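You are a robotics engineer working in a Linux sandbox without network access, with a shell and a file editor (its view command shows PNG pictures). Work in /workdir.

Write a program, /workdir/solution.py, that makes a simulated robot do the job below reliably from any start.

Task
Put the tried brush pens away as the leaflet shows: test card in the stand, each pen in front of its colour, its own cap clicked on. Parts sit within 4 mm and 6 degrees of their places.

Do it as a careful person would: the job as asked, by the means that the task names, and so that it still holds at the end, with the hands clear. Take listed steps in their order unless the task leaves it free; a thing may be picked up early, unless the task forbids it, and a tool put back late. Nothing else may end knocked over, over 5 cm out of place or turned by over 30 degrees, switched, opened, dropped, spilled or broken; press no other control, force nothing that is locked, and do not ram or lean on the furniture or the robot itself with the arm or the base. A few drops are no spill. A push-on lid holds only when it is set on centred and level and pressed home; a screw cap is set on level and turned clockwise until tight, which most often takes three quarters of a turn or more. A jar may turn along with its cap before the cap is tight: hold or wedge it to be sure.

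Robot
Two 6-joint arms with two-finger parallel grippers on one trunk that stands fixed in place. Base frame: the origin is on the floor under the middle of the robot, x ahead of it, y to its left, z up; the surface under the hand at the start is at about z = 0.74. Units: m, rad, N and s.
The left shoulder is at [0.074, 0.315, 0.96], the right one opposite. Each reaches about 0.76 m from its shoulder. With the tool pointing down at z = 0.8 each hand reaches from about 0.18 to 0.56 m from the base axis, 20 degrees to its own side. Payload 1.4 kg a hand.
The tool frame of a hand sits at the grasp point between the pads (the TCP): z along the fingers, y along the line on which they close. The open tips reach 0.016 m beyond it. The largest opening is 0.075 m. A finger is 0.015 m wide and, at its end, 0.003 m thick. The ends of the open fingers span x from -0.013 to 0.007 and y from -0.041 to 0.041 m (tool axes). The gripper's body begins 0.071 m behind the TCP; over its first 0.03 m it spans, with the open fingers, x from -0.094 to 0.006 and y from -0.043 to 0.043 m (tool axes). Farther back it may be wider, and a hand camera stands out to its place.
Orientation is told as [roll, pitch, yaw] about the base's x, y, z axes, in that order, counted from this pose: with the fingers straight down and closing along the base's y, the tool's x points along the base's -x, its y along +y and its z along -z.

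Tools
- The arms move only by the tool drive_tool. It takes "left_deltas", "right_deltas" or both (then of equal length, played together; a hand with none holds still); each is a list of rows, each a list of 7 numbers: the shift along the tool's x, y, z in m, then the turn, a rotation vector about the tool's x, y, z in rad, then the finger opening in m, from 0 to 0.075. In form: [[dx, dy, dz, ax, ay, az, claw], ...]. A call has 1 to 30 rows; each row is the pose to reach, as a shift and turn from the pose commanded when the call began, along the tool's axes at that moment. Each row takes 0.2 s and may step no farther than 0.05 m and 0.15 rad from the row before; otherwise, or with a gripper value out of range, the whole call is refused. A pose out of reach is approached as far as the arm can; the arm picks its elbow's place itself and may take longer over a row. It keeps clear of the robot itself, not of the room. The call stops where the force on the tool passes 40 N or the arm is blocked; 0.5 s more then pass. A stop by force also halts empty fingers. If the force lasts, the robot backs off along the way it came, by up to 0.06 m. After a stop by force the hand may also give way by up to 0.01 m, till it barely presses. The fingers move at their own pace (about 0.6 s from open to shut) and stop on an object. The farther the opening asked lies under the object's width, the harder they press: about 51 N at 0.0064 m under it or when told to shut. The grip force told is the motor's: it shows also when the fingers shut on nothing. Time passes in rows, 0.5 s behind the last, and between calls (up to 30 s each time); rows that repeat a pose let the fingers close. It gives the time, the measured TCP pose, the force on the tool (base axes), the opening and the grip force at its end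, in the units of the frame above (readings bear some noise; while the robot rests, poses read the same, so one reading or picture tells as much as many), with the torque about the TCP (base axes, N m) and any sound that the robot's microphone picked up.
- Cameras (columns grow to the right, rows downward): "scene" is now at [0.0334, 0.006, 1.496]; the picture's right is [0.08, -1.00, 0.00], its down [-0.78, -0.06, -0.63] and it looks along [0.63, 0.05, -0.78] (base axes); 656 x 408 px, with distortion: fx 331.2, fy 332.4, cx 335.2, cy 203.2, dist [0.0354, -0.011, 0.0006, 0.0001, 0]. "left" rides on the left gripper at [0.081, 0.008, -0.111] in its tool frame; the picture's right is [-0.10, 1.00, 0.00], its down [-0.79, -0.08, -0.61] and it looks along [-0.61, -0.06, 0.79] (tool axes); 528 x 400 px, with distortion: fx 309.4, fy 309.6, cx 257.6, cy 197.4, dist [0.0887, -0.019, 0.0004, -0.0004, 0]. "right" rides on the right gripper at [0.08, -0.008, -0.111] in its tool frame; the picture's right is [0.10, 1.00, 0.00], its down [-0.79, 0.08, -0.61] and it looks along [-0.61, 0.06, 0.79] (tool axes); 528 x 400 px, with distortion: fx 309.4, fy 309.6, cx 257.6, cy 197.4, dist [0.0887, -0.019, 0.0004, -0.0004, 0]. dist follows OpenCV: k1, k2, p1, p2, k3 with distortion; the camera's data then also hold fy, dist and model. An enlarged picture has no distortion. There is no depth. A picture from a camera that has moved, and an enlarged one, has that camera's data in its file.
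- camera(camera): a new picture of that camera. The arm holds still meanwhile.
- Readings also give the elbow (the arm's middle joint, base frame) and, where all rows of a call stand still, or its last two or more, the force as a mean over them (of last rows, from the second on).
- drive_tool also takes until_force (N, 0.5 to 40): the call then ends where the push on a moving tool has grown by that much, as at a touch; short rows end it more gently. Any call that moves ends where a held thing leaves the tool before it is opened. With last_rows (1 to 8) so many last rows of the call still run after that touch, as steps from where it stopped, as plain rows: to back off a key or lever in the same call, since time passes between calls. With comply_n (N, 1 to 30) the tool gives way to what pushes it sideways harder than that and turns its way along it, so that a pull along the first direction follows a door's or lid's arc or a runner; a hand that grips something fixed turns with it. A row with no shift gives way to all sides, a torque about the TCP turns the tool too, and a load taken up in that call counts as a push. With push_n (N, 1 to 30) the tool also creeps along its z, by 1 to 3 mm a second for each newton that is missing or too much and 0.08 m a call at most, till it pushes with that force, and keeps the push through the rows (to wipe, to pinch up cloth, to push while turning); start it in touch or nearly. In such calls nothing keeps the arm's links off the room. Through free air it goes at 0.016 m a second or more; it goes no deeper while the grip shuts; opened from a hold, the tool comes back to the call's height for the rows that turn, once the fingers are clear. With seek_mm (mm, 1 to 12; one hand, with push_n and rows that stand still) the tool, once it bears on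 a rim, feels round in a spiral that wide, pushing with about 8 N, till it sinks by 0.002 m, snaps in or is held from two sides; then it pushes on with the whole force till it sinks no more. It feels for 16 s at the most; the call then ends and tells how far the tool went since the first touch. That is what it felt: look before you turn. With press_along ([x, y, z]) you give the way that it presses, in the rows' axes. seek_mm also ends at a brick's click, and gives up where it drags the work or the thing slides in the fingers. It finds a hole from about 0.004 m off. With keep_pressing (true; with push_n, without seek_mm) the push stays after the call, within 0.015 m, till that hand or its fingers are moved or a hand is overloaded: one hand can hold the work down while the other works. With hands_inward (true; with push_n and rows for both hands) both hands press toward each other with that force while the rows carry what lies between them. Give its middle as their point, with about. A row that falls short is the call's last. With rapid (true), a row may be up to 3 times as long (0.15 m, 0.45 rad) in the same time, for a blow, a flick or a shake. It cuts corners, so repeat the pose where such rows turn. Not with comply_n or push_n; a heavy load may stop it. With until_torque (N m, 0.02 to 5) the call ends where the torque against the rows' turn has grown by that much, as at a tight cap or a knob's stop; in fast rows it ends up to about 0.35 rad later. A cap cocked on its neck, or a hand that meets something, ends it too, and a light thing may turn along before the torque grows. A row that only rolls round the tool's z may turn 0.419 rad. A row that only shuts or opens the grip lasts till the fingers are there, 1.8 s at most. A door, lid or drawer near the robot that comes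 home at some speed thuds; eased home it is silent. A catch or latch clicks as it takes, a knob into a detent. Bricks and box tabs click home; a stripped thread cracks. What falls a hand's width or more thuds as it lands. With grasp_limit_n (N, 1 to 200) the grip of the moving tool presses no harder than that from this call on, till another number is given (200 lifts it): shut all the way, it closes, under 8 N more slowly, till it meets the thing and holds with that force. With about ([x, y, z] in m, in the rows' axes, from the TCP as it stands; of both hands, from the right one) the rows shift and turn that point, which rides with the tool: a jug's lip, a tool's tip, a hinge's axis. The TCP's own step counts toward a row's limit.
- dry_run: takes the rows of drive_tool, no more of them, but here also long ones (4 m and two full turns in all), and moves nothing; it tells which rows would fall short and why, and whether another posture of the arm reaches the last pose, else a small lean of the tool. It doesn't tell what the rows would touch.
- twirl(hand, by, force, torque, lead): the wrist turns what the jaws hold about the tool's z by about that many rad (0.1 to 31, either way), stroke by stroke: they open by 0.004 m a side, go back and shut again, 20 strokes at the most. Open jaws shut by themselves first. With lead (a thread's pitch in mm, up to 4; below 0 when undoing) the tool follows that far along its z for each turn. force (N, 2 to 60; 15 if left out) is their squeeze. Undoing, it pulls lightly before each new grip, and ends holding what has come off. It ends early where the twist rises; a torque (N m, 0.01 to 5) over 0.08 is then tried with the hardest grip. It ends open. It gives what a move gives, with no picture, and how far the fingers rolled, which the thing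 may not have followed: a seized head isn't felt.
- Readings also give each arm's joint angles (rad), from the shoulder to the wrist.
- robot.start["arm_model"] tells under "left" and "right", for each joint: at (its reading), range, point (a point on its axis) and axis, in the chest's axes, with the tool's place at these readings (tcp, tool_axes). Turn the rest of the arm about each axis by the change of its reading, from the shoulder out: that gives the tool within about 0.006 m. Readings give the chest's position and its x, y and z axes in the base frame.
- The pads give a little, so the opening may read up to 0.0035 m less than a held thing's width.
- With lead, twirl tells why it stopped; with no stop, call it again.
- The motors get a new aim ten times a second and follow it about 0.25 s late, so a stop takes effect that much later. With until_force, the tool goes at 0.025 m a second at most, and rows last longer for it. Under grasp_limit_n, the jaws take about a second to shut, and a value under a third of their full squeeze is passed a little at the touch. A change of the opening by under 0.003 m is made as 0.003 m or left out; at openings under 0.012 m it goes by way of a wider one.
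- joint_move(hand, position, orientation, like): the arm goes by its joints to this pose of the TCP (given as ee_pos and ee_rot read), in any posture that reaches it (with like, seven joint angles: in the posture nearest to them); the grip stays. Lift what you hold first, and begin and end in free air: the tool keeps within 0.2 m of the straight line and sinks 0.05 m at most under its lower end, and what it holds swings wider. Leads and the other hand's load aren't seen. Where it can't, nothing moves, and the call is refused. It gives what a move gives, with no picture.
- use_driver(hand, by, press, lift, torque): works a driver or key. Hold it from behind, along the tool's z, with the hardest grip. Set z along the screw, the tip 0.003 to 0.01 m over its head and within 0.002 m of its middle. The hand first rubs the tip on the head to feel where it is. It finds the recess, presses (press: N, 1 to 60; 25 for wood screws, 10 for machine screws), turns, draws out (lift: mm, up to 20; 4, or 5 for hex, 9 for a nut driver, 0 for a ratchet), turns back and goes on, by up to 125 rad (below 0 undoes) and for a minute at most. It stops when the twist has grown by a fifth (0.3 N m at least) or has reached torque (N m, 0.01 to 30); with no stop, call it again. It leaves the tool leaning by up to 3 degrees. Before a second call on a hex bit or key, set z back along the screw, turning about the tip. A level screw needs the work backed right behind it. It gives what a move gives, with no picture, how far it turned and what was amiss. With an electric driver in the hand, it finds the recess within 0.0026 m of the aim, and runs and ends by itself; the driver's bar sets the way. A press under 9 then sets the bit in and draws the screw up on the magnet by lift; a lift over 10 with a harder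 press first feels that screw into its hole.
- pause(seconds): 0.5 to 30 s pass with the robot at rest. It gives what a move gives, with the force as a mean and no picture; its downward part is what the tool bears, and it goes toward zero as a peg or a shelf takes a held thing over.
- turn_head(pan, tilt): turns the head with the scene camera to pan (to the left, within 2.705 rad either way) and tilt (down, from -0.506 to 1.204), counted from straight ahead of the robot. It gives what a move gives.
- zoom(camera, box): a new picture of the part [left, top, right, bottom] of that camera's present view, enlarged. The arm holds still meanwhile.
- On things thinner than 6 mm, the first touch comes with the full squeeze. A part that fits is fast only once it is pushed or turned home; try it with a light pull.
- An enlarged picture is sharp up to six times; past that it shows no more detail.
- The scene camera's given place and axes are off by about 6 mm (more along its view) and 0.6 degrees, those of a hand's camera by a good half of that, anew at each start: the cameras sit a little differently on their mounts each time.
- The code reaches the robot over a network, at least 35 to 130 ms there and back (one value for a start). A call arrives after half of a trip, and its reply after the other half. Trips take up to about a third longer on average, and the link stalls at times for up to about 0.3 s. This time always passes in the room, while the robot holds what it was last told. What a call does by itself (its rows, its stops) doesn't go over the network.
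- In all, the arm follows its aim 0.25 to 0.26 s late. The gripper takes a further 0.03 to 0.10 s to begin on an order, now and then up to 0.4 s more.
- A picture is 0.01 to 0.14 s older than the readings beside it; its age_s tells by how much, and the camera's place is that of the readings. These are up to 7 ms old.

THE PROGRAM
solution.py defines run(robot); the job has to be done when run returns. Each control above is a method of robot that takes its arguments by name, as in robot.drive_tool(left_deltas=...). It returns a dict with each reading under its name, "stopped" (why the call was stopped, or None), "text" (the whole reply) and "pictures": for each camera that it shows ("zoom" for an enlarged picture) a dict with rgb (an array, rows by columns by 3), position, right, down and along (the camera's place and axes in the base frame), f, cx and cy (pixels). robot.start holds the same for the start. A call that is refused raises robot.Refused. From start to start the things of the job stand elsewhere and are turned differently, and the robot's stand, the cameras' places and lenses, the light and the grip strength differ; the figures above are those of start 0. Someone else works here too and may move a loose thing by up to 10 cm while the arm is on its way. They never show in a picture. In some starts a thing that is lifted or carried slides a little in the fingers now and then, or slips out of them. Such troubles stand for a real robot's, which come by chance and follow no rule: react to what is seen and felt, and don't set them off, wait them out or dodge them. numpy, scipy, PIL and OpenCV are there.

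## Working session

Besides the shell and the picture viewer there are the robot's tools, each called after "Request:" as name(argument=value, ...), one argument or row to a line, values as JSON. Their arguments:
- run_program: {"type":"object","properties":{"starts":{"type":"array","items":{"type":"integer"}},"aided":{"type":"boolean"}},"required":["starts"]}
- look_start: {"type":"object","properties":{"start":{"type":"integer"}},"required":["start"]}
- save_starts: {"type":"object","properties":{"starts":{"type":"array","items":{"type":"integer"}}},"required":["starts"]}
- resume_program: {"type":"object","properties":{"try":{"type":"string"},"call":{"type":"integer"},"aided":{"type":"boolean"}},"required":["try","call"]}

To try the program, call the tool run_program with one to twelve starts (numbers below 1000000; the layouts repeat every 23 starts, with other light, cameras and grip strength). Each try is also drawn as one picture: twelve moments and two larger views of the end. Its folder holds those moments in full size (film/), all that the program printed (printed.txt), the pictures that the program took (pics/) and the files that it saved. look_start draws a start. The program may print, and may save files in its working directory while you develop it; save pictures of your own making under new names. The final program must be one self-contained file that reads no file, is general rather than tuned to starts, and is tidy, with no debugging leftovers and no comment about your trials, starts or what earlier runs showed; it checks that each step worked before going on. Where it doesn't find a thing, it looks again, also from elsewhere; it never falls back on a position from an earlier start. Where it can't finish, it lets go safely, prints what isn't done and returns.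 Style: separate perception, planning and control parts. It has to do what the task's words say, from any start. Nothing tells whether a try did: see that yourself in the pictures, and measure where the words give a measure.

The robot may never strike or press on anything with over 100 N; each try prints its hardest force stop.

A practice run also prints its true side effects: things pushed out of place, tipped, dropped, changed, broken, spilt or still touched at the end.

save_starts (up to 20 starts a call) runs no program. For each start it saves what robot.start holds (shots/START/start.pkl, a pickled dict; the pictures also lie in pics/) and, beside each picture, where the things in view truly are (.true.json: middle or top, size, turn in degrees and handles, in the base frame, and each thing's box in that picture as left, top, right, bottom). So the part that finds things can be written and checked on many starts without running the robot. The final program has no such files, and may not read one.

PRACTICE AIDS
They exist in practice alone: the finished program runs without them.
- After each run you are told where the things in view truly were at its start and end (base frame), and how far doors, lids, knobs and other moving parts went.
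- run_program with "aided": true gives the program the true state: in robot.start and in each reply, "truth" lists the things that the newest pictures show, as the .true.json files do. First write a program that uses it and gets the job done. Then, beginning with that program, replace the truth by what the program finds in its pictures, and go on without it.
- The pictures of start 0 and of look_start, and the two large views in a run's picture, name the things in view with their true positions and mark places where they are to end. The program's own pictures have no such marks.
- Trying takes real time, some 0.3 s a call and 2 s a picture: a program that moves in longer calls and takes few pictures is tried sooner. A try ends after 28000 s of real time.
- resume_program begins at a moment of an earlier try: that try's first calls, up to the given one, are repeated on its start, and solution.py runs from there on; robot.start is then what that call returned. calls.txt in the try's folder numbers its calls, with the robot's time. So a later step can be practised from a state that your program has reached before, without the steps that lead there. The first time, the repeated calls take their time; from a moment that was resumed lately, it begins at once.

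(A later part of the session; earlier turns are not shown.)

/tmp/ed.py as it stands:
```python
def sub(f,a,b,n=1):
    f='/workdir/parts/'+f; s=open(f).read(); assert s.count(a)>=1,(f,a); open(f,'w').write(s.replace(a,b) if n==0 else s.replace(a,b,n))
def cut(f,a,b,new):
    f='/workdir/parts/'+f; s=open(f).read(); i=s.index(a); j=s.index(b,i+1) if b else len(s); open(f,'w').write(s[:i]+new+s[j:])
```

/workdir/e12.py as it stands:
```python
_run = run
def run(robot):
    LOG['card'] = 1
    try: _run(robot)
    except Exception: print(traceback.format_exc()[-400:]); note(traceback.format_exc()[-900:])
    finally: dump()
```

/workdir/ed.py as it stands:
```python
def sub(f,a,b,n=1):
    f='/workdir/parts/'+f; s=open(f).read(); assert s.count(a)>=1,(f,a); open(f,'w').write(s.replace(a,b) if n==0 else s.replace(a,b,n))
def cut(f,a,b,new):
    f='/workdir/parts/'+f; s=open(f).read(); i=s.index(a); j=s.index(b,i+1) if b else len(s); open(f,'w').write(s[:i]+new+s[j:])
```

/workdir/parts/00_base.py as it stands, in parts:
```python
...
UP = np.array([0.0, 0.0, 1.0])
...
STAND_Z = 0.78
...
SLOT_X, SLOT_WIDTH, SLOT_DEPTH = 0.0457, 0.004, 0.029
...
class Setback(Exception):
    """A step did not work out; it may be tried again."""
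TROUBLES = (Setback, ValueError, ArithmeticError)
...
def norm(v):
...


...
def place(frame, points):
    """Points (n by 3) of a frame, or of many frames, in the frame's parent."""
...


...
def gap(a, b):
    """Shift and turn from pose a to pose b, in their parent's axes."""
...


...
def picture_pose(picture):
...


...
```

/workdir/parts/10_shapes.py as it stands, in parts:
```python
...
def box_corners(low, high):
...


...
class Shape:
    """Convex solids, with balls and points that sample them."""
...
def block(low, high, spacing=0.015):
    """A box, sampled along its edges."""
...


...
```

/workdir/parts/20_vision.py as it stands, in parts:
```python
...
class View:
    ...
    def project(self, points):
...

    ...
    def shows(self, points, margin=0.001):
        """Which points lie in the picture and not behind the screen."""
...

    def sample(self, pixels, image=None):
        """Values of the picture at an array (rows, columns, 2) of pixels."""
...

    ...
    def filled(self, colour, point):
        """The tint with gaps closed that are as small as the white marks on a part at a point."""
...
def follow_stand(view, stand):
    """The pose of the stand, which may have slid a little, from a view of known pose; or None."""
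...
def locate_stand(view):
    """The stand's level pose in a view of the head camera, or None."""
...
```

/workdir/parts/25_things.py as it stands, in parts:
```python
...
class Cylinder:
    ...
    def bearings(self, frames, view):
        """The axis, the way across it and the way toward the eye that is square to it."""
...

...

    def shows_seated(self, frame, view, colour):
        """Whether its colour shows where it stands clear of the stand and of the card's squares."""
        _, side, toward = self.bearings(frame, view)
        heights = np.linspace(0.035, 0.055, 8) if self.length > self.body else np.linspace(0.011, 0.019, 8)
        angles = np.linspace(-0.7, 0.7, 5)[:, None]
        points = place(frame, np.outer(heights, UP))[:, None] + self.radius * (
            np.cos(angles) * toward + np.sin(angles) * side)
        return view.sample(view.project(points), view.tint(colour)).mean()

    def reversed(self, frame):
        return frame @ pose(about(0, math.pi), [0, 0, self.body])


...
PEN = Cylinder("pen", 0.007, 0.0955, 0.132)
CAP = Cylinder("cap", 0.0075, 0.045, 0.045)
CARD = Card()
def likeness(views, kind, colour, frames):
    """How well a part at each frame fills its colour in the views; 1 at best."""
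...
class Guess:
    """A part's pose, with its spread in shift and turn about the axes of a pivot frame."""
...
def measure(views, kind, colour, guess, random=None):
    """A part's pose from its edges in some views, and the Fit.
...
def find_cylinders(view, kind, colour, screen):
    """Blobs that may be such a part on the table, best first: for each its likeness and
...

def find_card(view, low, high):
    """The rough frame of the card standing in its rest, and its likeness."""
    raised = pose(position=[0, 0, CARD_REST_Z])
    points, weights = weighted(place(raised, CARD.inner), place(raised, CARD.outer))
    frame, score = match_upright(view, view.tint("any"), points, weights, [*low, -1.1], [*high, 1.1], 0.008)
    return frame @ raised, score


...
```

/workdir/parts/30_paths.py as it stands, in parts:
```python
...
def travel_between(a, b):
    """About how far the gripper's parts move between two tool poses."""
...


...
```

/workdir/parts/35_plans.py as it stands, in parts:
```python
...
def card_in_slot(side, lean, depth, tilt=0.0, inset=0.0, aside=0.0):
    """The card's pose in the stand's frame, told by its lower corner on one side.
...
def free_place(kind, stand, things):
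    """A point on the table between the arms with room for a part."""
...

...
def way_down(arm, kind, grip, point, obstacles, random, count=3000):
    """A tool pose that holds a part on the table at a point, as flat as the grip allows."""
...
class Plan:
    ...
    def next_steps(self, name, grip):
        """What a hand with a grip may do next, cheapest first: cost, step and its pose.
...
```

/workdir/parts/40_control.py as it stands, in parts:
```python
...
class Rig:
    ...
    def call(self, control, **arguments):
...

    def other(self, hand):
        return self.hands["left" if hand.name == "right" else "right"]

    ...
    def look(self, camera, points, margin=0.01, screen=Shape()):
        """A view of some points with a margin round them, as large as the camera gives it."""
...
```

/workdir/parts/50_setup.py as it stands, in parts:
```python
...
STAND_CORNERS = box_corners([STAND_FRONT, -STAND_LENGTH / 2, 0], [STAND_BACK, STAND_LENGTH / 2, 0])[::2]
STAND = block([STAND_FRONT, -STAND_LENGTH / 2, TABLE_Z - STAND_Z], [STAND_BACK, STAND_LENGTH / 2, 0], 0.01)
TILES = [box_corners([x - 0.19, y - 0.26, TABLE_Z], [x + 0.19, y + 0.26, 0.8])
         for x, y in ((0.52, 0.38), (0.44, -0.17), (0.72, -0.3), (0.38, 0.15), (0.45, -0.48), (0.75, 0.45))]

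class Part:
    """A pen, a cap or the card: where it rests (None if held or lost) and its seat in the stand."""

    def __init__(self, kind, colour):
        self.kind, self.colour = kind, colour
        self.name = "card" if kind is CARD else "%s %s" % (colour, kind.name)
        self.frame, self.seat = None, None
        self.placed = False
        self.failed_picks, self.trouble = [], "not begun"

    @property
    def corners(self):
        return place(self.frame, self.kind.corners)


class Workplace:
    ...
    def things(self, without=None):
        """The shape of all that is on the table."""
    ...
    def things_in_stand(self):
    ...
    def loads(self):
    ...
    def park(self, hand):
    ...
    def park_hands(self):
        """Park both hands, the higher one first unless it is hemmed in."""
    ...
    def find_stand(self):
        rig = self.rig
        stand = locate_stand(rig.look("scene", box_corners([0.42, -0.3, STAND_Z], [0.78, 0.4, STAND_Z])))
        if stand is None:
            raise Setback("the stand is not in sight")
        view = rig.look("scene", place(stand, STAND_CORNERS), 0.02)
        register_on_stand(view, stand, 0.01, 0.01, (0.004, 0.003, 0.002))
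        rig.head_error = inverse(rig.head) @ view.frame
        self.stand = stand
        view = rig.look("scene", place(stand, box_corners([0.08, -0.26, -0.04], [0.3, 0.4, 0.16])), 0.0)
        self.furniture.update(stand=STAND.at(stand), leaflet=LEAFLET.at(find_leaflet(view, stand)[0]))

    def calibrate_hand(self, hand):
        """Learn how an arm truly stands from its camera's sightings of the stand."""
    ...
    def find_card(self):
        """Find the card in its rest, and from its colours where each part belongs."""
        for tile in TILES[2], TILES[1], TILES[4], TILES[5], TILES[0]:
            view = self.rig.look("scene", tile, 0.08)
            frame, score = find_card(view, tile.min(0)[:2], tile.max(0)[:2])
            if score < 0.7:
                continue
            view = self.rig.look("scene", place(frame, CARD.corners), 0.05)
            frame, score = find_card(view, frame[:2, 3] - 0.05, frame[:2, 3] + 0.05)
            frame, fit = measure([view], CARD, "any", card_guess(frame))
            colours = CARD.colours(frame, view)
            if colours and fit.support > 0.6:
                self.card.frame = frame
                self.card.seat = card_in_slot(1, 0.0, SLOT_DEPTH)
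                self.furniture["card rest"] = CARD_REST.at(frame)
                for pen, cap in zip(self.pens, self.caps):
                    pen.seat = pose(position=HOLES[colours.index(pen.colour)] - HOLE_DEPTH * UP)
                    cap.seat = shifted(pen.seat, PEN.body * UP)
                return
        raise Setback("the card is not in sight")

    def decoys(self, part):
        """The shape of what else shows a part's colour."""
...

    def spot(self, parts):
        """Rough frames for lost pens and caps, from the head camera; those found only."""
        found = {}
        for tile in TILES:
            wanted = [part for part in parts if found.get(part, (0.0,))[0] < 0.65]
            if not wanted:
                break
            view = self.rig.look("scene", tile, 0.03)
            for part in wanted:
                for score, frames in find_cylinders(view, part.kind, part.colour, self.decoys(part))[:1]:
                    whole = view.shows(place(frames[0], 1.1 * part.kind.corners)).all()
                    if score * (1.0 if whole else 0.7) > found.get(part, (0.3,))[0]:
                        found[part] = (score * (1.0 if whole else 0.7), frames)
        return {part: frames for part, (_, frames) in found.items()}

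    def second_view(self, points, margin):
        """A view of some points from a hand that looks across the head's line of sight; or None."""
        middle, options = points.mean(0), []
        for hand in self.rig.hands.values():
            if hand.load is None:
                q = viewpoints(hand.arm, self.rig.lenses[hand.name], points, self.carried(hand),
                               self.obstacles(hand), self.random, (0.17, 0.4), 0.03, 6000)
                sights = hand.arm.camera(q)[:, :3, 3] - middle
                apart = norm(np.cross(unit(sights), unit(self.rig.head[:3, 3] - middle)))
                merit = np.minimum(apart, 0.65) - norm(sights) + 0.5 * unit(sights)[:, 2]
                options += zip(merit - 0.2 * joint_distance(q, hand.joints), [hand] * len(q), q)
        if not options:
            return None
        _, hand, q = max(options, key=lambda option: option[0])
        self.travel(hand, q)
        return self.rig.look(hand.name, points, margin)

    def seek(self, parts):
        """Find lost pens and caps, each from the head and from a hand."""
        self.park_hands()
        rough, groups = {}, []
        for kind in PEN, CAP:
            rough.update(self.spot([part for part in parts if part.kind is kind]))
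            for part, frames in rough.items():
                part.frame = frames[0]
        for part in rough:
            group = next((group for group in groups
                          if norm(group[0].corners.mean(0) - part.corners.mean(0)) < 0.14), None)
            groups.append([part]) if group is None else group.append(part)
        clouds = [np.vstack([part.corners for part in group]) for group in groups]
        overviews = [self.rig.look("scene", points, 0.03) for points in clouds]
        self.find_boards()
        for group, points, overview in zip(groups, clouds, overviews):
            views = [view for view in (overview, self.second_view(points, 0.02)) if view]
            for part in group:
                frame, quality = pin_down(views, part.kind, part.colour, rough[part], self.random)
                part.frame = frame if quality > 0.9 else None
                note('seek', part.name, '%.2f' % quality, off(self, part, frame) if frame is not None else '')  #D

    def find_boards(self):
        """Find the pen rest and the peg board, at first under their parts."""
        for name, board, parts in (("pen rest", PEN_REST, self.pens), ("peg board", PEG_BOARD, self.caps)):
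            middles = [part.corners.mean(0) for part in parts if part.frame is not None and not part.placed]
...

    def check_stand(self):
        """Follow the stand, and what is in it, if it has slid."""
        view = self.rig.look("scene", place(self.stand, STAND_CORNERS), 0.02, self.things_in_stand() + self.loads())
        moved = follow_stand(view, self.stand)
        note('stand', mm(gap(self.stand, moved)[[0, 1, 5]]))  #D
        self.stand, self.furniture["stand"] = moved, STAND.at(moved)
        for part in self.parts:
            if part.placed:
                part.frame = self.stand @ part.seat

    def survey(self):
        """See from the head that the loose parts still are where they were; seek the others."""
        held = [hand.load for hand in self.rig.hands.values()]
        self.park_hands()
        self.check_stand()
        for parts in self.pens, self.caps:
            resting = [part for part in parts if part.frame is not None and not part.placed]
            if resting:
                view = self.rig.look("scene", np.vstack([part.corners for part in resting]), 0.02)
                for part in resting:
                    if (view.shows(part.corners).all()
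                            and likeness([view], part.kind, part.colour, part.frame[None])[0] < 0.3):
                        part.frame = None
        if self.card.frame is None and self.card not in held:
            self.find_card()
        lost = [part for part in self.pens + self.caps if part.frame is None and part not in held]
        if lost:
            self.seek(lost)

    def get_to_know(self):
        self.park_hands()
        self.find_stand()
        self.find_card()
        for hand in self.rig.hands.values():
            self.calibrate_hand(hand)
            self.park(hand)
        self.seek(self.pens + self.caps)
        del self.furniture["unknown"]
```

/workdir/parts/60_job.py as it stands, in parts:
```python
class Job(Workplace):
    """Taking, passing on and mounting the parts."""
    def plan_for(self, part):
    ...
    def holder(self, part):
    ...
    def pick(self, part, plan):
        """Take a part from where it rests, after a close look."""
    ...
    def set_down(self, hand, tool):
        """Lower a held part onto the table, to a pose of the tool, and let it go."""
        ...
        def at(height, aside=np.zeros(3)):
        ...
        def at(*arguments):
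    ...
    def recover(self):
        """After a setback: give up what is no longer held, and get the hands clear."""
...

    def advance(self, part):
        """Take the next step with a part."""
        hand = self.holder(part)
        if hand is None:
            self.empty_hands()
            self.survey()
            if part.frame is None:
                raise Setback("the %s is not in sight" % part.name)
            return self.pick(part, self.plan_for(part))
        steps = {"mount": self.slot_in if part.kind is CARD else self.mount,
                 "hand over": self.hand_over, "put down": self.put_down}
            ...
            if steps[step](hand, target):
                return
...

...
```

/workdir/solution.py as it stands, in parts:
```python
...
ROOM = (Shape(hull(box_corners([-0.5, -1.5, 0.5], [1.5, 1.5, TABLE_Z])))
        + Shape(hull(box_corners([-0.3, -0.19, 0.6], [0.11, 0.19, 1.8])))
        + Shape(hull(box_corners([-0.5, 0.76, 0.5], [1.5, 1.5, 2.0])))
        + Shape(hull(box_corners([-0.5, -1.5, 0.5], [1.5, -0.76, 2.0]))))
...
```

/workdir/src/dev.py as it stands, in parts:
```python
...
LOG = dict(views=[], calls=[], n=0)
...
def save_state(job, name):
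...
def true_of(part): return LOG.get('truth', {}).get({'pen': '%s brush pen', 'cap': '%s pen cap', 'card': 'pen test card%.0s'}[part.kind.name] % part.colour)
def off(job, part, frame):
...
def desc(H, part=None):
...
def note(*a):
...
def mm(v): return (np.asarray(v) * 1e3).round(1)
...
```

View /tmp/m.png

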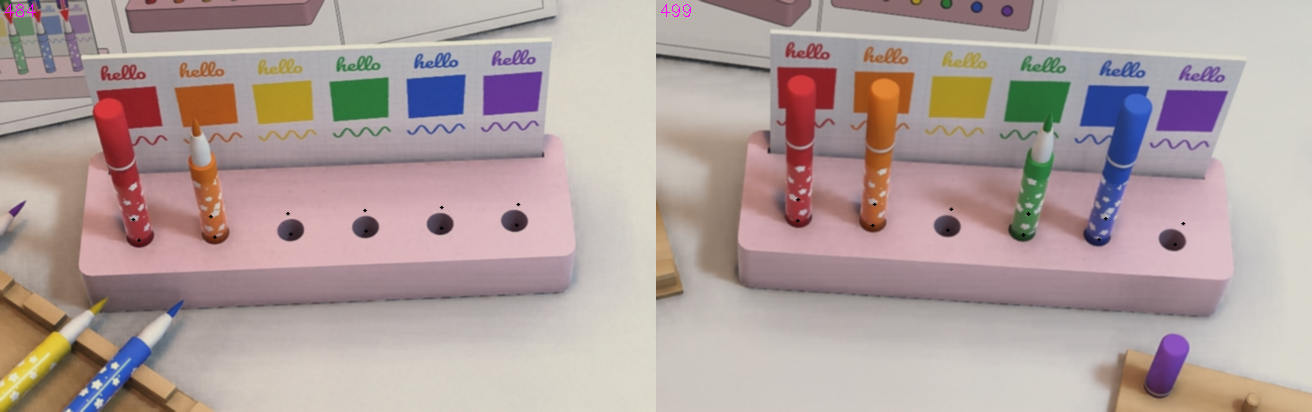

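```bash
cd /workdir && python3 - <<'E'
from ed import *
cut('25_things.py','    def shows_seated','    def reversed','''    def shows_seated(self, frame, view, colour):
        """How well its colour shows where it stands clear of the stand and of the card's squares."""
        _, side, toward = self.bearings(frame, view)
        heights = np.linspace(0.035, 0.09, 16) if self.length > self.body else np.linspace(0.011, 0.019, 8)
        angles = np.linspace(-0.7, 0.7, 5)[:, None]
        points = place(frame, np.outer(heights, UP))[:, None] + self.radius * (
            np.cos(angles) * toward + np.sin(angles) * side)
        return view.sample(view.project(points), view.filled(colour, frame[:3, 3])).mean()

''')
sub('40_control.py','''    def other(self, hand):''','''    def turn_head(self, pan, tilt):
        self.call("turn_head", pan=pan, tilt=tilt)
        self.head = picture_pose(self.call("camera", camera="scene")["pictures"]["scene"])

    def other(self, hand):''')
sub('50_setup.py','''        self.failed_picks, self.trouble = [], "not begun"
''','''        self.failed_picks, self.setbacks, self.trouble = [], 0, "not begun"

    def set_back(self, trouble):
        self.setbacks, self.trouble = self.setbacks + 1, str(trouble)

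    @property
    def due(self):
        return not self.placed and self.setbacks < MOST_SETBACKS
''')
sub('50_setup.py','''

class Part:''','''MOST_SETBACKS = 12


class Part:''')
cut('50_setup.py','    def find_card','            frame, score = find_card(view, tile','''    def views_of(self, tiles):
        """Each tile of the table with a view of it: from the head, and then from a hand."""
        for tile in tiles:
            yield tile, self.rig.look("scene", tile, 0.03)
        for tile in tiles:
            view = self.second_view((tile + tile.mean(0)) / 2, 0.15)
            if view:
                yield tile, view

    def find_card(self):
        """Find the card in its rest, and from its colours where each part belongs."""
        for tile, view in self.views_of([TILES[i] for i in (2, 1, 4, 5, 0)]):
''')
sub('50_setup.py','''            view = self.rig.look("scene", place(frame, CARD.corners), 0.05)
''','''            view = self.rig.look(view.camera, place(frame, CARD.corners), 0.05)
''')
sub('50_setup.py','''                return
        raise Setback("the card is not in sight")
''','''                return
        self.card.set_back("it is not in sight")
''')
cut('50_setup.py','    def spot(self','    def second_view','''    def spot(self, parts):
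        """Rough frames for lost pens and caps; for those found only."""
        found = {}
        for _, view in self.views_of(TILES) if parts else ():
            for part in parts:
                best = found.get(part, (0.3,))[0]
                if best < 0.65:
                    for score, frames in find_cylinders(view, part.kind, part.colour, self.decoys(part))[:1]:
                        score *= 1.0 if view.shows(place(frames[0], 1.1 * part.kind.corners)).all() else 0.7
                        if score > best:
                            found[part] = (score, frames)
            if len(found) == len(parts) and (view.camera != "scene" or min(s for s, _ in found.values()) >= 0.65):
                break
        return {part: frames for part, (_, frames) in found.items()}

''')
sub('50_setup.py','''                note('seek', part.name, '%.2f' % quality, off(self, part, frame) if frame is not None else '')  #D
''','''                note('seek', part.name, '%.2f' % quality, off(self, part, frame) if frame is not None else '')  #D
        for part in parts:
            if part.frame is None:
                part.set_back("it is not in sight")
''')
cut('50_setup.py','    def check_stand',None,'''    def check_stand(self):
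        """Follow the stand, and what is in it, if it has been moved; returns a view of them."""
        points = np.vstack([STAND_CORNERS, place(card_in_slot(1, 0.0, SLOT_DEPTH), CARD.corners)])
        view = self.rig.look("scene", place(self.stand, points), 0.02, self.things_in_stand() + self.loads())
        moved = follow_stand(view, self.stand)
        if moved is None:
            rough = locate_stand(self.rig.look("scene", STAND_RANGE))
            if rough is not None:
                view = self.rig.look("scene", place(rough, points), 0.02, self.loads())
                moved = follow_stand(view, rough)
        note('stand', moved is not None and mm(gap(self.stand, moved)[[0, 1, 5]]))  #D
        if moved is not None:
            self.stand, self.furniture["stand"] = moved, STAND.at(moved)
        for part in self.parts:
            if part.placed:
                part.frame = self.stand @ part.seat
        return view

    def check_placed(self):
        """See from the head that what was put away stands in its place."""
        view = self.check_stand()
        placed = [part for part in self.parts if part.placed]
        for part in placed:
            if part.kind is not CARD:
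                if part.kind.shows_seated(part.frame, view, part.colour) < 0.3:
                    part.frame, part.placed = None, False
            elif placed == [part]:
                view.screen = Shape()
                guess = Guess(part.frame, part.frame, [0.001, 0.004, 0.01], [0.06, 0.06, 0.01])
                frame, fit = measure([view], CARD, "any", guess, self.random)
                part.placed = fit.support > 0.5 and norm(place(frame, CARD.corners) - part.corners).max() < 0.008
                note('  card', '%.2f' % fit.support, mm(fit.x[:6]), mm(norm(place(frame, CARD.corners) - part.corners).max()))  #D
                part.frame = part.frame if part.placed else frame if fit.support > 0.5 else None
            if not part.placed:
                part.set_back("it did not stay there")
                note('NOT SEATED', part.name)  #D

    def survey(self):
        """See from the head that all parts still are where they were; seek the others."""
        self.park_hands()
        self.check_placed()
        for parts in self.pens, self.caps:
            resting = [part for part in parts if part.frame is not None and not part.placed]
            if resting:
                view = self.rig.look("scene", np.vstack([part.corners for part in resting]), 0.02)
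                for part in resting:
                    if (view.shows(part.corners).all()
                            and likeness([view], part.kind, part.colour, part.frame[None])[0] < 0.3):
                        part.frame = None
        if self.card.frame is None and self.card.due:
            self.find_card()
        lost = [part for part in self.pens + self.caps if part.frame is None and part.due]
        if lost:
            self.seek(lost)

    def calibrate(self):
        """Find the stand, and tie both arms to it."""
        self.park_hands()
        self.find_stand()
        stand = self.stand
        for hand in self.rig.hands.values():
            self.calibrate_hand(hand)
            self.park(hand)
        self.check_stand()
        if travel_between(stand, self.stand) > 0.002:
            raise Setback("the stand was moved")

    def get_to_know(self):
        """Calibrate, with the head turned if need be, and find all the parts."""
        for pans in [], [], [0.0], [0.3], [-0.3]:
            try:
                for pan in pans:
                    self.rig.turn_head(pan, 0.85)
                self.calibrate()
                break
            except TROUBLES as trouble:
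                note('SETBACK', trouble)  #D
                reason = trouble
        else:
            raise reason
        for _ in range(3):
            with contextlib.suppress(*TROUBLES):
                self.survey()
            if all(part.frame is not None for part in self.parts):
                break
        if self.card.seat is None:
            raise Setback("the card is not in sight")
        del self.furniture["unknown"]
''')
sub('50_setup.py','''locate_stand(rig.look("scene", box_corners([0.42, -0.3, STAND_Z], [0.78, 0.4, STAND_Z])))''','''locate_stand(rig.look("scene", STAND_RANGE))''')
sub('50_setup.py','''STAND = block(''','''STAND_RANGE = box_corners([0.38, -0.35, STAND_Z], [0.8, 0.42, STAND_Z])
STAND = block(''')
cut('60_job.py','    def advance',None,'''    def advance(self, hand):
        """Take the next step with the part in a hand."""
        part = hand.load
        steps = {"mount": self.slot_in if part.kind is CARD else self.mount,
                 "hand over": self.hand_over, "put down": self.put_down}
        for _, step, target in self.plan_for(part).next_steps(hand.name, hand.grip)[:8]:
            note(step, hand.name, '%.2f' % _, desc(target if step == 'hand over' else hand.grip, part))  #D
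            if steps[step](hand, target):
                return
        raise Setback("no way on with the %s" % part.name)

    def put_away(self, part):
        """Take a part, and bring it step by step to its place, as far as that goes."""
        patience = MOST_SETBACKS if part.kind is CARD else part.setbacks + 4
        for step in range(20):
            hand = self.holder(part)
            if (step and hand is None) or part.setbacks >= patience:
                break
            try:
                self.advance(hand) if hand else self.pick(part, self.plan_for(part))
            except TROUBLES as trouble:
                note('SETBACK', trouble, '' if isinstance(trouble, Setback) else traceback.format_exc()[-600:])  #D
                part.set_back(trouble)
                self.recover()
        else:
            part.set_back("it does not stay in the grip")
        note('DONE', part.name, part.placed, true_of(part) and (true_of(part)['centre'], true_of(part)['tilt']))  #D

    def empty_hands(self):
        """Put down what the hands still hold."""
        for hand in list(self.rig.hands.values()) * 3:
            if hand.load:
                try:
                    point = free_place(hand.load.kind, self.stand, self.things())
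                    self.set_down(hand, way_down(hand.arm, hand.load.kind, hand.grip, point,
                                                 ROOM + self.things(), self.random))
                except TROUBLES:
                    self.recover()
        if any(hand.load for hand in self.rig.hands.values()):
            raise Setback("a hand cannot put down what it holds")

    def next_part(self):
        """The card, then the pens, then the caps, and of each the easiest first; None at the end."""
        due = [part for part in [self.card, *self.pens] if part.due]
        due += [cap for pen, cap in zip(self.pens, self.caps) if cap.due and pen.placed]
        return min(due, default=None, key=lambda part: (
            (CARD, PEN, CAP).index(part.kind), part.setbacks // 3,
            part.frame is None or part.frame[2, 2] < 0.9, -part.seat[1, 3]))

    def work(self):
        """Put the parts away one by one, with a look round before and after each."""
        failures = 0
        for _ in range(80):
            try:
                self.empty_hands()
                self.survey()
            except TROUBLES as trouble:
                note('SETBACK in survey', trouble, '' if isinstance(trouble, Setback) else traceback.format_exc()[-600:])  #D
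                failures += 1
                if failures > 10:
                    raise
                self.recover()
                continue
            part = self.next_part()
            if part is None:
                return
            save_state(self, '%d' % LOG['n'])  #D
            if part.frame is not None:
                self.put_away(part)


def run(robot):
    job = Job(robot)
    for step in job.get_to_know, job.work:
        try:
            step()
        except TROUBLES as trouble:
            print("Stopped:", trouble)
            break
    for step in job.empty_hands, job.park_hands:
        with contextlib.suppress(*TROUBLES):
            step()
    for part in job.parts:
        if not part.placed:
            print("Not done: the %s is not in its place (%s)." % (part.name, part.trouble))
''')
E
python3 t17.py; ./build.sh e12.py 6000; sed -n 1,40p mock.py | head -5
```

```text
0 {('pen', 0): (27, '0.00'), ('pen', 1): (105, '0.67'), ('cap', 0): (77, '0.02'), ('cap', 1): (55, '0.99')}
5 {('pen', 0): (75, '0.00'), ('pen', 1): (51, '0.67'), ('cap', 0): (111, '0.00'), ('cap', 1): (15, '1.00')}
7 {('pen', 0): (53, '0.00'), ('pen', 1): (25, '0.42'), ('cap', 0): (72, '0.02'), ('cap', 1): (6, '1.00')}
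10 {('pen', 0): (27, '0.00'), ('pen', 1): (51, '0.55'), ('cap', 0): (63, '0.24'), ('cap', 1): (15, '1.00')}
13 {('pen', 0): (33, '0.00'), ('pen', 1): (63, '0.60'), ('cap', 0): (78, '0.01'), ('cap', 1): (18, '1.00')}
21 {('pen', 0): (113, '0.00'), ('pen', 1): (31, '0.41'), ('cap', 0): (135, '0.02'), ('cap', 1): (9, '1.00')}
import pickle,sys,numpy as np
ns={};exec(open('solution.py').read(),ns)
st=pickle.load(open('shots/0/start.pkl','rb'))
class R:
    start=st;Refused=RuntimeError;n=0
```

```bash
cd /workdir && python3 - <<'E'
from ed import *
sub('25_things.py','''        """How well its colour shows where''','''        """Whether its colour shows where''')
sub('25_things.py','''        heights = np.linspace(0.035, 0.09, 16) if self.length > self.body else np.linspace(0.011, 0.019, 8)
''','''        low, high, least = (0.035, 0.09, 0.2) if self.length > self.body else (0.011, 0.019, 0.5)
        heights = np.linspace(low, high, 16)
''')
sub('25_things.py',"view.filled(colour, frame[:3, 3])).mean()","view.filled(colour, frame[:3, 3])).mean() > least")
sub('50_setup.py',"if part.kind.shows_seated(part.frame, view, part.colour) < 0.3:","if not part.kind.shows_seated(part.frame, view, part.colour):")
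E
./build.sh e12.py 9000; df -h /workdir | tail -1; du -sh runs
```

```text
/dev/vda        252G  3.0G   79G   4% /
1.4G	runs
```

Request:
run_program(
  starts=[235,250,231,251,237,230,249,248],
  aided=true,
)

```text
start 235: the program ran to its end; ended at 2550 s after 1431 calls; force stops 1, the hardest at 40 N; side effects: none; picture: runs/021_start235/film.png
truly, at the start (base frame, m): pen test card middle [0.74, -0.35, 0.808], turned -85.0 degrees; red brush pen middle [0.578, 0.38, 0.76], turned -79.0 degrees; orange brush pen middle [0.61, 0.223, 0.76], turned -79.0 degrees; yellow brush pen middle [0.594, 0.302, 0.76], turned -79.0 degrees; green brush pen middle [0.57, 0.42, 0.76], turned -79.0 degrees; blue brush pen middle [0.602, 0.263, 0.76], turned -79.0 degrees; purple brush pen middle [0.586, 0.341, 0.76], turned -79.0 degrees; red pen cap middle [0.492, -0.204, 0.756], turned -55.0 degrees; orange pen cap middle [0.531, -0.161, 0.77], turned -90.0 degrees; yellow pen cap middle [0.481, -0.161, 0.77], turned -90.0 degrees; green pen cap middle [0.531, -0.211, 0.77], turned -90.0 degrees; blue pen cap middle [0.475, -0.095, 0.756], turned -91.0 degrees; purple pen cap middle [0.521, -0.097, 0.756], turned -22.0 degrees; notched pen rest middle [0.572, 0.318, 0.749], turned -79.0 degrees
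truly, at the end (base frame, m): pen test card middle [0.677, -0.016, 0.813], turned -91.0 degrees; red brush pen middle [0.632, 0.089, 0.817], turned -170.0 degrees; orange brush pen middle [0.632, 0.047, 0.817], turned 60.0 degrees; yellow brush pen middle [0.63, 0.005, 0.817], turned -147.0 degrees; green brush pen middle [0.631, -0.037, 0.817], turned -155.0 degrees; blue brush pen middle [0.63, -0.079, 0.817], turned -170.0 degrees; purple brush pen middle [0.63, -0.12, 0.817], turned -170.0 degrees; red pen cap middle [0.632, 0.089, 0.87], turned 74.0 degrees; orange pen cap middle [0.632, 0.047, 0.87], turned -46.0 degrees; yellow pen cap middle [0.63, 0.005, 0.87], turned -108.0 degrees; green pen cap middle [0.631, -0.037, 0.87], turned -166.0 degrees; blue pen cap middle [0.63, -0.079, 0.87], turned 88.0 degrees; purple pen cap middle [0.63, -0.12, 0.87], turned 28.0 degrees

start 250: the program ran to its end; ended at 2119 s after 1194 calls; force stops 1, the hardest at 40 N; side effects: none; picture: runs/021_start250/film.png
truly, at the start (base frame, m): pen test card middle [0.775, -0.343, 0.808], turned -79.0 degrees; red brush pen middle [0.556, 0.361, 0.76], turned -101.0 degrees; orange brush pen middle [0.525, 0.204, 0.76], turned -101.0 degrees; yellow brush pen middle [0.541, 0.283, 0.76], turned -101.0 degrees; green brush pen middle [0.564, 0.401, 0.76], turned -101.0 degrees; blue brush pen middle [0.533, 0.244, 0.76], turned -101.0 degrees; purple brush pen middle [0.548, 0.322, 0.76], turned -101.0 degrees; red pen cap middle [0.472, -0.273, 0.77], turned -69.0 degrees; orange pen cap middle [0.501, -0.209, 0.77], turned -69.0 degrees; yellow pen cap middle [0.454, -0.227, 0.77], turned -69.0 degrees; green pen cap middle [0.519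, -0.255, 0.77], turned -69.0 degrees; blue pen cap middle [0.454, -0.178, 0.756], turned -97.0 degrees; purple pen cap middle [0.483, -0.162, 0.77], turned -69.0 degrees; notched pen rest middle [0.527, 0.306, 0.749], turned -101.0 degrees; wooden peg board middle [0.477, -0.218, 0.75], turned -69.0 degrees
truly, at the end (base frame, m): pen test card middle [0.673, -0.012, 0.813], turned -89.0 degrees; red brush pen middle [0.624, 0.093, 0.817], turned -146.0 degrees; orange brush pen middle [0.633, 0.059, 0.845], turned -169.0 degrees; yellow brush pen middle [0.625, 0.009, 0.817], turned -147.0 degrees; green brush pen middle [0.626, -0.033, 0.817], turned -176.0 degrees; blue brush pen middle [0.626, -0.076, 0.817], turned -170.0 degrees; purple brush pen middle [0.627, -0.117, 0.817], turned 161.0 degrees; red pen cap middle [0.624, 0.093, 0.87], turned -83.0 degrees; orange pen cap middle [0.501, -0.206, 0.77], turned -70.0 degrees; yellow pen cap middle [0.625, 0.009, 0.87], turned -113.0 degrees; green pen cap middle [0.626, -0.033, 0.87], turned -144.0 degrees; blue pen cap middle [0.626, -0.076, 0.87], turned -78.0 degrees; purple pen cap middle [0.627, -0.117, 0.87], turned -100.0 degrees
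Not done: the orange pen is not in its place (no way to take the orange pen).
Not done: the orange cap is not in its place (not begun).

start 231: the program ran to its end; ended at 1952 s after 1023 calls; force stops 0; side effects: none; picture: runs/021_start231/film.png
truly, at the start (base frame, m): pen test card middle [0.689, -0.364, 0.808], turned -80.0 degrees; red brush pen middle [0.534, 0.358, 0.76], turned -81.0 degrees; orange brush pen middle [0.559, 0.2, 0.76], turned -81.0 degrees; green brush pen middle [0.527, 0.397, 0.76], turned -81.0 degrees; blue brush pen middle [0.553, 0.239, 0.76], turned -81.0 degrees; purple brush pen middle [0.54, 0.318, 0.76], turned -81.0 degrees; red pen cap middle [0.42, -0.228, 0.77], turned -94.0 degrees; orange pen cap middle [0.455, -0.182, 0.756], turned -124.0 degrees; yellow pen cap middle [0.424, -0.178, 0.77], turned -94.0 degrees; green pen cap middle [0.459, -0.225, 0.756], turned 33.0 degrees; blue pen cap middle [0.409, -0.124, 0.756], turned 157.0 degrees; purple pen cap middle [0.468, -0.147, 0.756], turned -157.0 degrees; notched pen rest middle [0.526, 0.296, 0.749], turned -81.0 degrees; wooden peg board middle [0.449, -0.18, 0.75], turned -94.0 degrees; pink pen stand middle [0.65, -0.02, 0.76], turned -90.0 degrees
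truly, at the end (base frame, m): pen test card middle [0.68, -0.02, 0.813], turned -90.0 degrees; red brush pen middle [0.632, 0.085, 0.817], turned -169.0 degrees; orange brush pen middle [0.632, 0.043, 0.817], turned -167.0 degrees; yellow brush pen middle [0.632, 0.001, 0.817], turned -148.0 degrees; green brush pen middle [0.632, -0.041, 0.817], turned -143.0 degrees; blue brush pen middle [0.633, -0.083, 0.817], turned -146.0 degrees; purple brush pen middle [0.63, -0.124, 0.817], turned -169.0 degrees; red pen cap middle [0.632, 0.085, 0.87], turned -97.0 degrees; orange pen cap middle [0.632, 0.043, 0.87], turned 21.0 degrees; yellow pen cap middle [0.632, 0.001, 0.87], turned 15.0 degrees; green pen cap middle [0.632, -0.041, 0.87], turned 94.0 degrees; blue pen cap middle [0.633, -0.083, 0.87], turned -171.0 degrees; purple pen cap middle [0.628, -0.124, 0.87], turned -154.0 degrees

start 251: the program ran to its end; ended at 1220 s after 609 calls; force stops 0; side effects: none; picture: runs/021_start251/film.png
truly, at the start (base frame, m): pen test card middle [0.706, -0.283, 0.808], turned -74.0 degrees; red brush pen middle [0.431, 0.276, 0.76], turned -107.0 degrees; orange brush pen middle [0.386, 0.123, 0.76], turned -107.0 degrees; yellow brush pen middle [0.409, 0.199, 0.76], turned -107.0 degrees; green brush pen middle [0.443, 0.315, 0.76], turned -107.0 degrees; blue brush pen middle [0.397, 0.161, 0.76], turned -107.0 degrees; purple brush pen middle [0.42, 0.238, 0.76], turned -107.0 degrees; red pen cap middle [0.497, -0.292, 0.77], turned -103.0 degrees; orange pen cap middle [0.555, -0.237, 0.756], turned 180.0 degrees; yellow pen cap middle [0.508, -0.243, 0.77], turned -103.0 degrees; green pen cap middle [0.545, -0.303, 0.77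], turned -103.0 degrees; blue pen cap middle [0.52, -0.195, 0.77], turned -103.0 degrees; purple pen cap middle [0.568, -0.206, 0.77], turned -103.0 degrees; notched pen rest middle [0.397, 0.224, 0.749], turned -107.0 degrees; pink pen stand middle [0.55, 0.03, 0.76], turned -90.0 degrees; wooden peg board middle [0.532, -0.249, 0.75], turned -103.0 degrees
truly, at the end (base frame, m): pen test card middle [0.576, 0.031, 0.813], turned -90.0 degrees; red brush pen middle [0.533, 0.135, 0.817], turned -170.0 degrees; orange brush pen middle [0.532, 0.093, 0.817], turned -168.0 degrees; yellow brush pen middle [0.532, 0.051, 0.817], turned -169.0 degrees; green brush pen middle [0.532, 0.009, 0.817], turned -155.0 degrees; blue brush pen middle [0.532, -0.033, 0.817], turned -170.0 degrees; purple brush pen middle [0.532, -0.075, 0.817], turned -94.0 degrees; red pen cap middle [0.533, 0.135, 0.87], turned -147.0 degrees; orange pen cap middle [0.532, 0.093, 0.87], turned 175.0 degrees; yellow pen cap middle [0.532, 0.051, 0.87], turned -178.0 degrees; green pen cap middle [0.532, 0.009, 0.87], turned -74.0 degrees; blue pen cap middle [0.532, -0.033, 0.87], turned -89.0 degrees; purple pen cap middle [0.532, -0.075, 0.87], turned -75.0 degrees; notched pen rest middle [0.396, 0.22, 0.749], turned -107.0 degrees

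start 237: the program ran to its end; ended at 1268 s after 627 calls; force stops 0; side effects: none; picture: runs/021_start237/film.png
truly, at the start (base frame, m): pen test card middle [0.62, -0.354, 0.808], turned -109.0 degrees; red brush pen middle [0.493, 0.3, 0.76], turned -70.0 degrees; orange brush pen middle [0.549, 0.15, 0.76], turned -70.0 degrees; yellow brush pen middle [0.521, 0.225, 0.76], turned -70.0 degrees; green brush pen middle [0.479, 0.338, 0.76], turned -70.0 degrees; blue brush pen middle [0.535, 0.188, 0.76], turned -70.0 degrees; purple brush pen middle [0.507, 0.263, 0.76], turned -70.0 degrees; red pen cap middle [0.371, -0.272, 0.756], turned -133.0 degrees; orange pen cap middle [0.447, -0.219, 0.77], turned -102.0 degrees; yellow pen cap middle [0.398, -0.208, 0.77], turned -102.0 degrees; green pen cap middle [0.488, -0.394, 0.748], turned -161.0 degrees; blue pen cap middle [0.409, -0.159, 0.77], turned -102.0 degrees; purple pen cap middle [0.458, -0.17, 0.77], turned -102.0 degrees; wooden peg board middle [0.423, -0.213, 0.75], turned -102.0 degrees; pink pen stand middle [0.55, -0.07, 0.76], turned -90.0 degrees; notched pen rest middle [0.497, 0.238, 0.749], turned -70.0 degrees
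truly, at the end (base frame, m): pen test card middle [0.58, -0.069, 0.813], turned -90.0 degrees; red brush pen middle [0.531, 0.035, 0.817], turned 79.0 degrees; orange brush pen middle [0.532, -0.007, 0.817], turned -155.0 degrees; yellow brush pen middle [0.532, -0.048, 0.817], turned 84.0 degrees; green brush pen middle [0.532, -0.091, 0.817], turned 101.0 degrees; blue brush pen middle [0.532, -0.133, 0.817], turned 87.0 degrees; purple brush pen middle [0.532, -0.175, 0.817], turned 12.0 degrees; red pen cap middle [0.531, 0.035, 0.87], turned -14.0 degrees; orange pen cap middle [0.532, -0.007, 0.87], turned -179.0 degrees; yellow pen cap middle [0.532, -0.048, 0.87], turned -102.0 degrees; green pen cap middle [0.532, -0.091, 0.87], turned -77.0 degrees; blue pen cap middle [0.532, -0.133, 0.87], turned 108.0 degrees; purple pen cap middle [0.532, -0.175, 0.87], turned -104.0 degrees

start 230: the program ran to its end; ended at 1181 s after 582 calls; force stops 0; side effects: none; picture: runs/021_start230/film.png
truly, at the start (base frame, m): pen test card middle [0.577, -0.154, 0.808], turned -85.0 degrees; red brush pen middle [0.553, 0.523, 0.76], turned -92.0 degrees; orange brush pen middle [0.547, 0.363, 0.76], turned -92.0 degrees; yellow brush pen middle [0.55, 0.443, 0.76], turned -92.0 degrees; green brush pen middle [0.554, 0.563, 0.76], turned -92.0 degrees; blue brush pen middle [0.548, 0.403, 0.76], turned -92.0 degrees; purple brush pen middle [0.551, 0.483, 0.76], turned -92.0 degrees; red pen cap middle [0.358, -0.084, 0.77], turned -128.0 degrees; orange pen cap middle [0.424, -0.062, 0.755], turned 123.0 degrees; yellow pen cap middle [0.389, -0.044, 0.77], turned -128.0 degrees; green pen cap middle [0.398, -0.115, 0.77],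 turned -128.0 degrees; blue pen cap middle [0.42, -0.005, 0.77], turned -128.0 degrees; purple pen cap middle [0.459, -0.036, 0.77], turned -128.0 degrees; pink pen stand middle [0.55, 0.13, 0.76], turned -90.0 degrees; wooden peg board middle [0.409, -0.06, 0.75], turned -128.0 degrees; notched pen rest middle [0.533, 0.463, 0.749], turned -92.0 degrees
truly, at the end (base frame, m): pen test card middle [0.578, 0.129, 0.813], turned -90.0 degrees; red brush pen middle [0.532, 0.235, 0.817], turned -139.0 degrees; orange brush pen middle [0.532, 0.192, 0.817], turned -153.0 degrees; yellow brush pen middle [0.531, 0.151, 0.817], turned -124.0 degrees; green brush pen middle [0.531, 0.108, 0.817], turned -169.0 degrees; blue brush pen middle [0.532, 0.066, 0.817], turned -169.0 degrees; purple brush pen middle [0.531, 0.025, 0.817], turned -180.0 degrees; red pen cap middle [0.532, 0.235, 0.87], turned -98.0 degrees; orange pen cap middle [0.532, 0.192, 0.87], turned -94.0 degrees; yellow pen cap middle [0.531, 0.151, 0.87], turned -114.0 degrees; green pen cap middle [0.531, 0.108, 0.87], turned 6.0 degrees; blue pen cap middle [0.532, 0.066, 0.87], turned -118.0 degrees; purple pen cap middle [0.531, 0.025, 0.87], turned -131.0 degrees; notched pen rest middle [0.533, 0.474, 0.749], turned -92.0 degrees

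start 249: the program ran to its end; ended at 1184 s after 612 calls; force stops 0; side effects: none; picture: runs/021_start249/film.png
truly, at the start (base frame, m): pen test card middle [0.651, -0.329, 0.808], turned -88.0 degrees; red brush pen middle [0.486, 0.319, 0.76], turned -110.0 degrees; orange brush pen middle [0.431, 0.169, 0.76], turned -110.0 degrees; yellow brush pen middle [0.458, 0.244, 0.76], turned -110.0 degrees; green brush pen middle [0.5, 0.356, 0.76], turned -110.0 degrees; blue brush pen middle [0.445, 0.206, 0.76], turned -110.0 degrees; purple brush pen middle [0.472, 0.281, 0.76], turned -110.0 degrees; red pen cap middle [0.369, -0.285, 0.77], turned -76.0 degrees; orange pen cap middle [0.409, -0.239, 0.756], turned -156.0 degrees; yellow pen cap middle [0.357, -0.237, 0.77], turned -76.0 degrees; green pen cap middle [0.418, -0.273, 0.77], turned -76.0 degrees; blue pen cap middle [0.344, -0.188, 0.77], turned -76.0 degrees; purple pen cap middle [0.379, -0.184, 0.756], turned -38.0 degrees; wooden peg board middle [0.381, -0.231, 0.75], turned -76.0 degrees; notched pen rest middle [0.449, 0.269, 0.749], turned -110.0 degrees; pink pen stand middle [0.55, -0.07, 0.76], turned -90.0 degrees
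truly, at the end (base frame, m): pen test card middle [0.579, -0.069, 0.813], turned -90.0 degrees; red brush pen middle [0.532, 0.035, 0.817], turned -169.0 degrees; orange brush pen middle [0.532, -0.007, 0.817], turned -155.0 degrees; yellow brush pen middle [0.532, -0.049, 0.817], turned 174.0 degrees; green brush pen middle [0.532, -0.091, 0.817], turned -169.0 degrees; blue brush pen middle [0.532, -0.133, 0.817], turned 103.0 degrees; purple brush pen middle [0.532, -0.175, 0.817], turned 101.0 degrees; red pen cap middle [0.532, 0.035, 0.87], turned -136.0 degrees; orange pen cap middle [0.532, -0.007, 0.87], turned -139.0 degrees; yellow pen cap middle [0.532, -0.049, 0.87], turned -78.0 degrees; green pen cap middle [0.532, -0.091, 0.87], turned -168.0 degrees; blue pen cap middle [0.532, -0.133, 0.87], turned -108.0 degrees; purple pen cap middle [0.532, -0.175, 0.87], turned -118.0 degrees; wooden peg board middle [0.376, -0.224, 0.75], turned -76.0 degrees; notched pen rest middle [0.452, 0.277, 0.749], turned -110.0 degrees

start 248: the program ran to its end; ended at 1325 s after 672 calls; force stops 0; side effects: none; picture: runs/021_start248/film.png
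truly, at the start (base frame, m): pen test card middle [0.599, -0.227, 0.808], turned -97.0 degrees; red brush pen middle [0.485, 0.456, 0.76], turned -63.0 degrees; yellow brush pen middle [0.521, 0.384, 0.76], turned -63.0 degrees; green brush pen middle [0.467, 0.491, 0.76], turned -63.0 degrees; blue brush pen middle [0.539, 0.348, 0.76], turned -63.0 degrees; purple brush pen middle [0.503, 0.42, 0.76], turned -63.0 degrees; red pen cap middle [0.452, -0.287, 0.77], turned -57.0 degrees; orange pen cap middle [0.471, -0.199, 0.755], turned -90.0 degrees; yellow pen cap middle [0.425, -0.245, 0.77], turned -57.0 degrees; green pen cap middle [0.502, -0.269, 0.756], turned 119.0 degrees; blue pen cap middle [0.348, -0.281, 0.748], turned -127.0 degrees; purple pen cap middle [0.44, -0.176, 0.77], turned -57.0 degrees; wooden peg board middle [0.446, -0.231, 0.75], turned -57.0 degrees; pink pen stand middle [0.55, 0.08, 0.76], turned -90.0 degrees; notched pen rest middle [0.497, 0.394, 0.749], turned -63.0 degrees; wooden card rest middle [0.597, -0.227, 0.751], turned -97.0 degrees
truly, at the end (base frame, m): pen test card middle [0.579, 0.08, 0.813], turned -90.0 degrees; red brush pen middle [0.532, 0.185, 0.817], turned -154.0 degrees; orange brush pen middle [0.532, 0.143, 0.817], turned -140.0 degrees; yellow brush pen middle [0.532, 0.101, 0.817], turned -150.0 degrees; green brush pen middle [0.532, 0.06, 0.817], turned -172.0 degrees; blue brush pen middle [0.532, 0.017, 0.817], turned -169.0 degrees; purple brush pen middle [0.532, -0.025, 0.817], turned -101.0 degrees; red pen cap middle [0.532, 0.185, 0.87], turned -84.0 degrees; orange pen cap middle [0.532, 0.143, 0.87], turned -73.0 degrees; yellow pen cap middle [0.532, 0.101, 0.87], turned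 -72.0 degrees; green pen cap middle [0.532, 0.06, 0.87], turned 21.0 degrees; blue pen cap middle [0.532, 0.017, 0.87], turned -112.0 degrees; purple pen cap middle [0.532, -0.025, 0.87], turned -57.0 degrees; notched pen rest middle [0.5, 0.388, 0.749], turned -63.0 degrees
```

```bash
cd /workdir; for d in runs/021_*; do echo "$d: $(grep -c ' down ' $d/notes.txt) downs, $(grep -c 'hand over' $d/notes.txt) HO, $(grep -c 'depths' $d/notes.txt) depths, card at $(grep -m1 'DONE card' $d/notes.txt | cut -d' ' -f1,2)"; grep -h "SETBACK\|NOT SEATED" $d/notes.txt | cut -c1-110 | awk '{k=$0; sub(/^#[0-9]+ [0-9]+s /,"",k); if(k!=p) print "   "$0; p=k}'; done
```

```text
runs/021_start230: 14 downs, 7 HO, 2 depths, card at #102 229s
runs/021_start231: 43 downs, 14 HO, 3 depths, card at #129 294s
   #469 942s SETBACK out of the right hand's reach 
   #806 1571s SETBACK the blue cap does not go into its place 
runs/021_start235: 82 downs, 17 HO, 6 depths, card at #169 377s
   #129 298s SETBACK the left hand was stopped: stopped in row 29 (left hand): the force on the tool passed its l
   #146 329s SETBACK out of the left hand's reach 
   #258 523s SETBACK the red pen does not go into its place 
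   #532 962s SETBACK the orange pen does not go into its place 
   #985 1712s SETBACK the right hand's fingers have met something 
runs/021_start237: 15 downs, 13 HO, 2 depths, card at #104 230s
   #217 456s SETBACK the right hand missed the yellow pen 
runs/021_start248: 15 downs, 11 HO, 2 depths, card at #94 219s
   #349 710s SETBACK the red cap is not where it was 
runs/021_start249: 13 downs, 10 HO, 2 depths, card at #127 296s
runs/021_start250: 55 downs, 13 HO, 14 depths, card at #251 558s
   #143 323s SETBACK out of the left hand's reach 
   #205 467s SETBACK the left hand was stopped: stopped in row 26 (left hand): the force on the tool passed its l
   #224 505s SETBACK out of the left hand's reach 
   #341 711s SETBACK the red pen does not go into its place 
   #586 1103s NOT SEATED orange pen
   #963 1700s SETBACK in survey the right hand was stopped on its way: it cannot get there 
   #972 0s SETBACK no way to take the orange pen 
   #997 1730s SETBACK the red cap is not where it was 
runs/021_start251: 14 downs, 9 HO, 2 depths, card at #122 287s
   #521 1064s SETBACK the right hand's fingers have met something 
```

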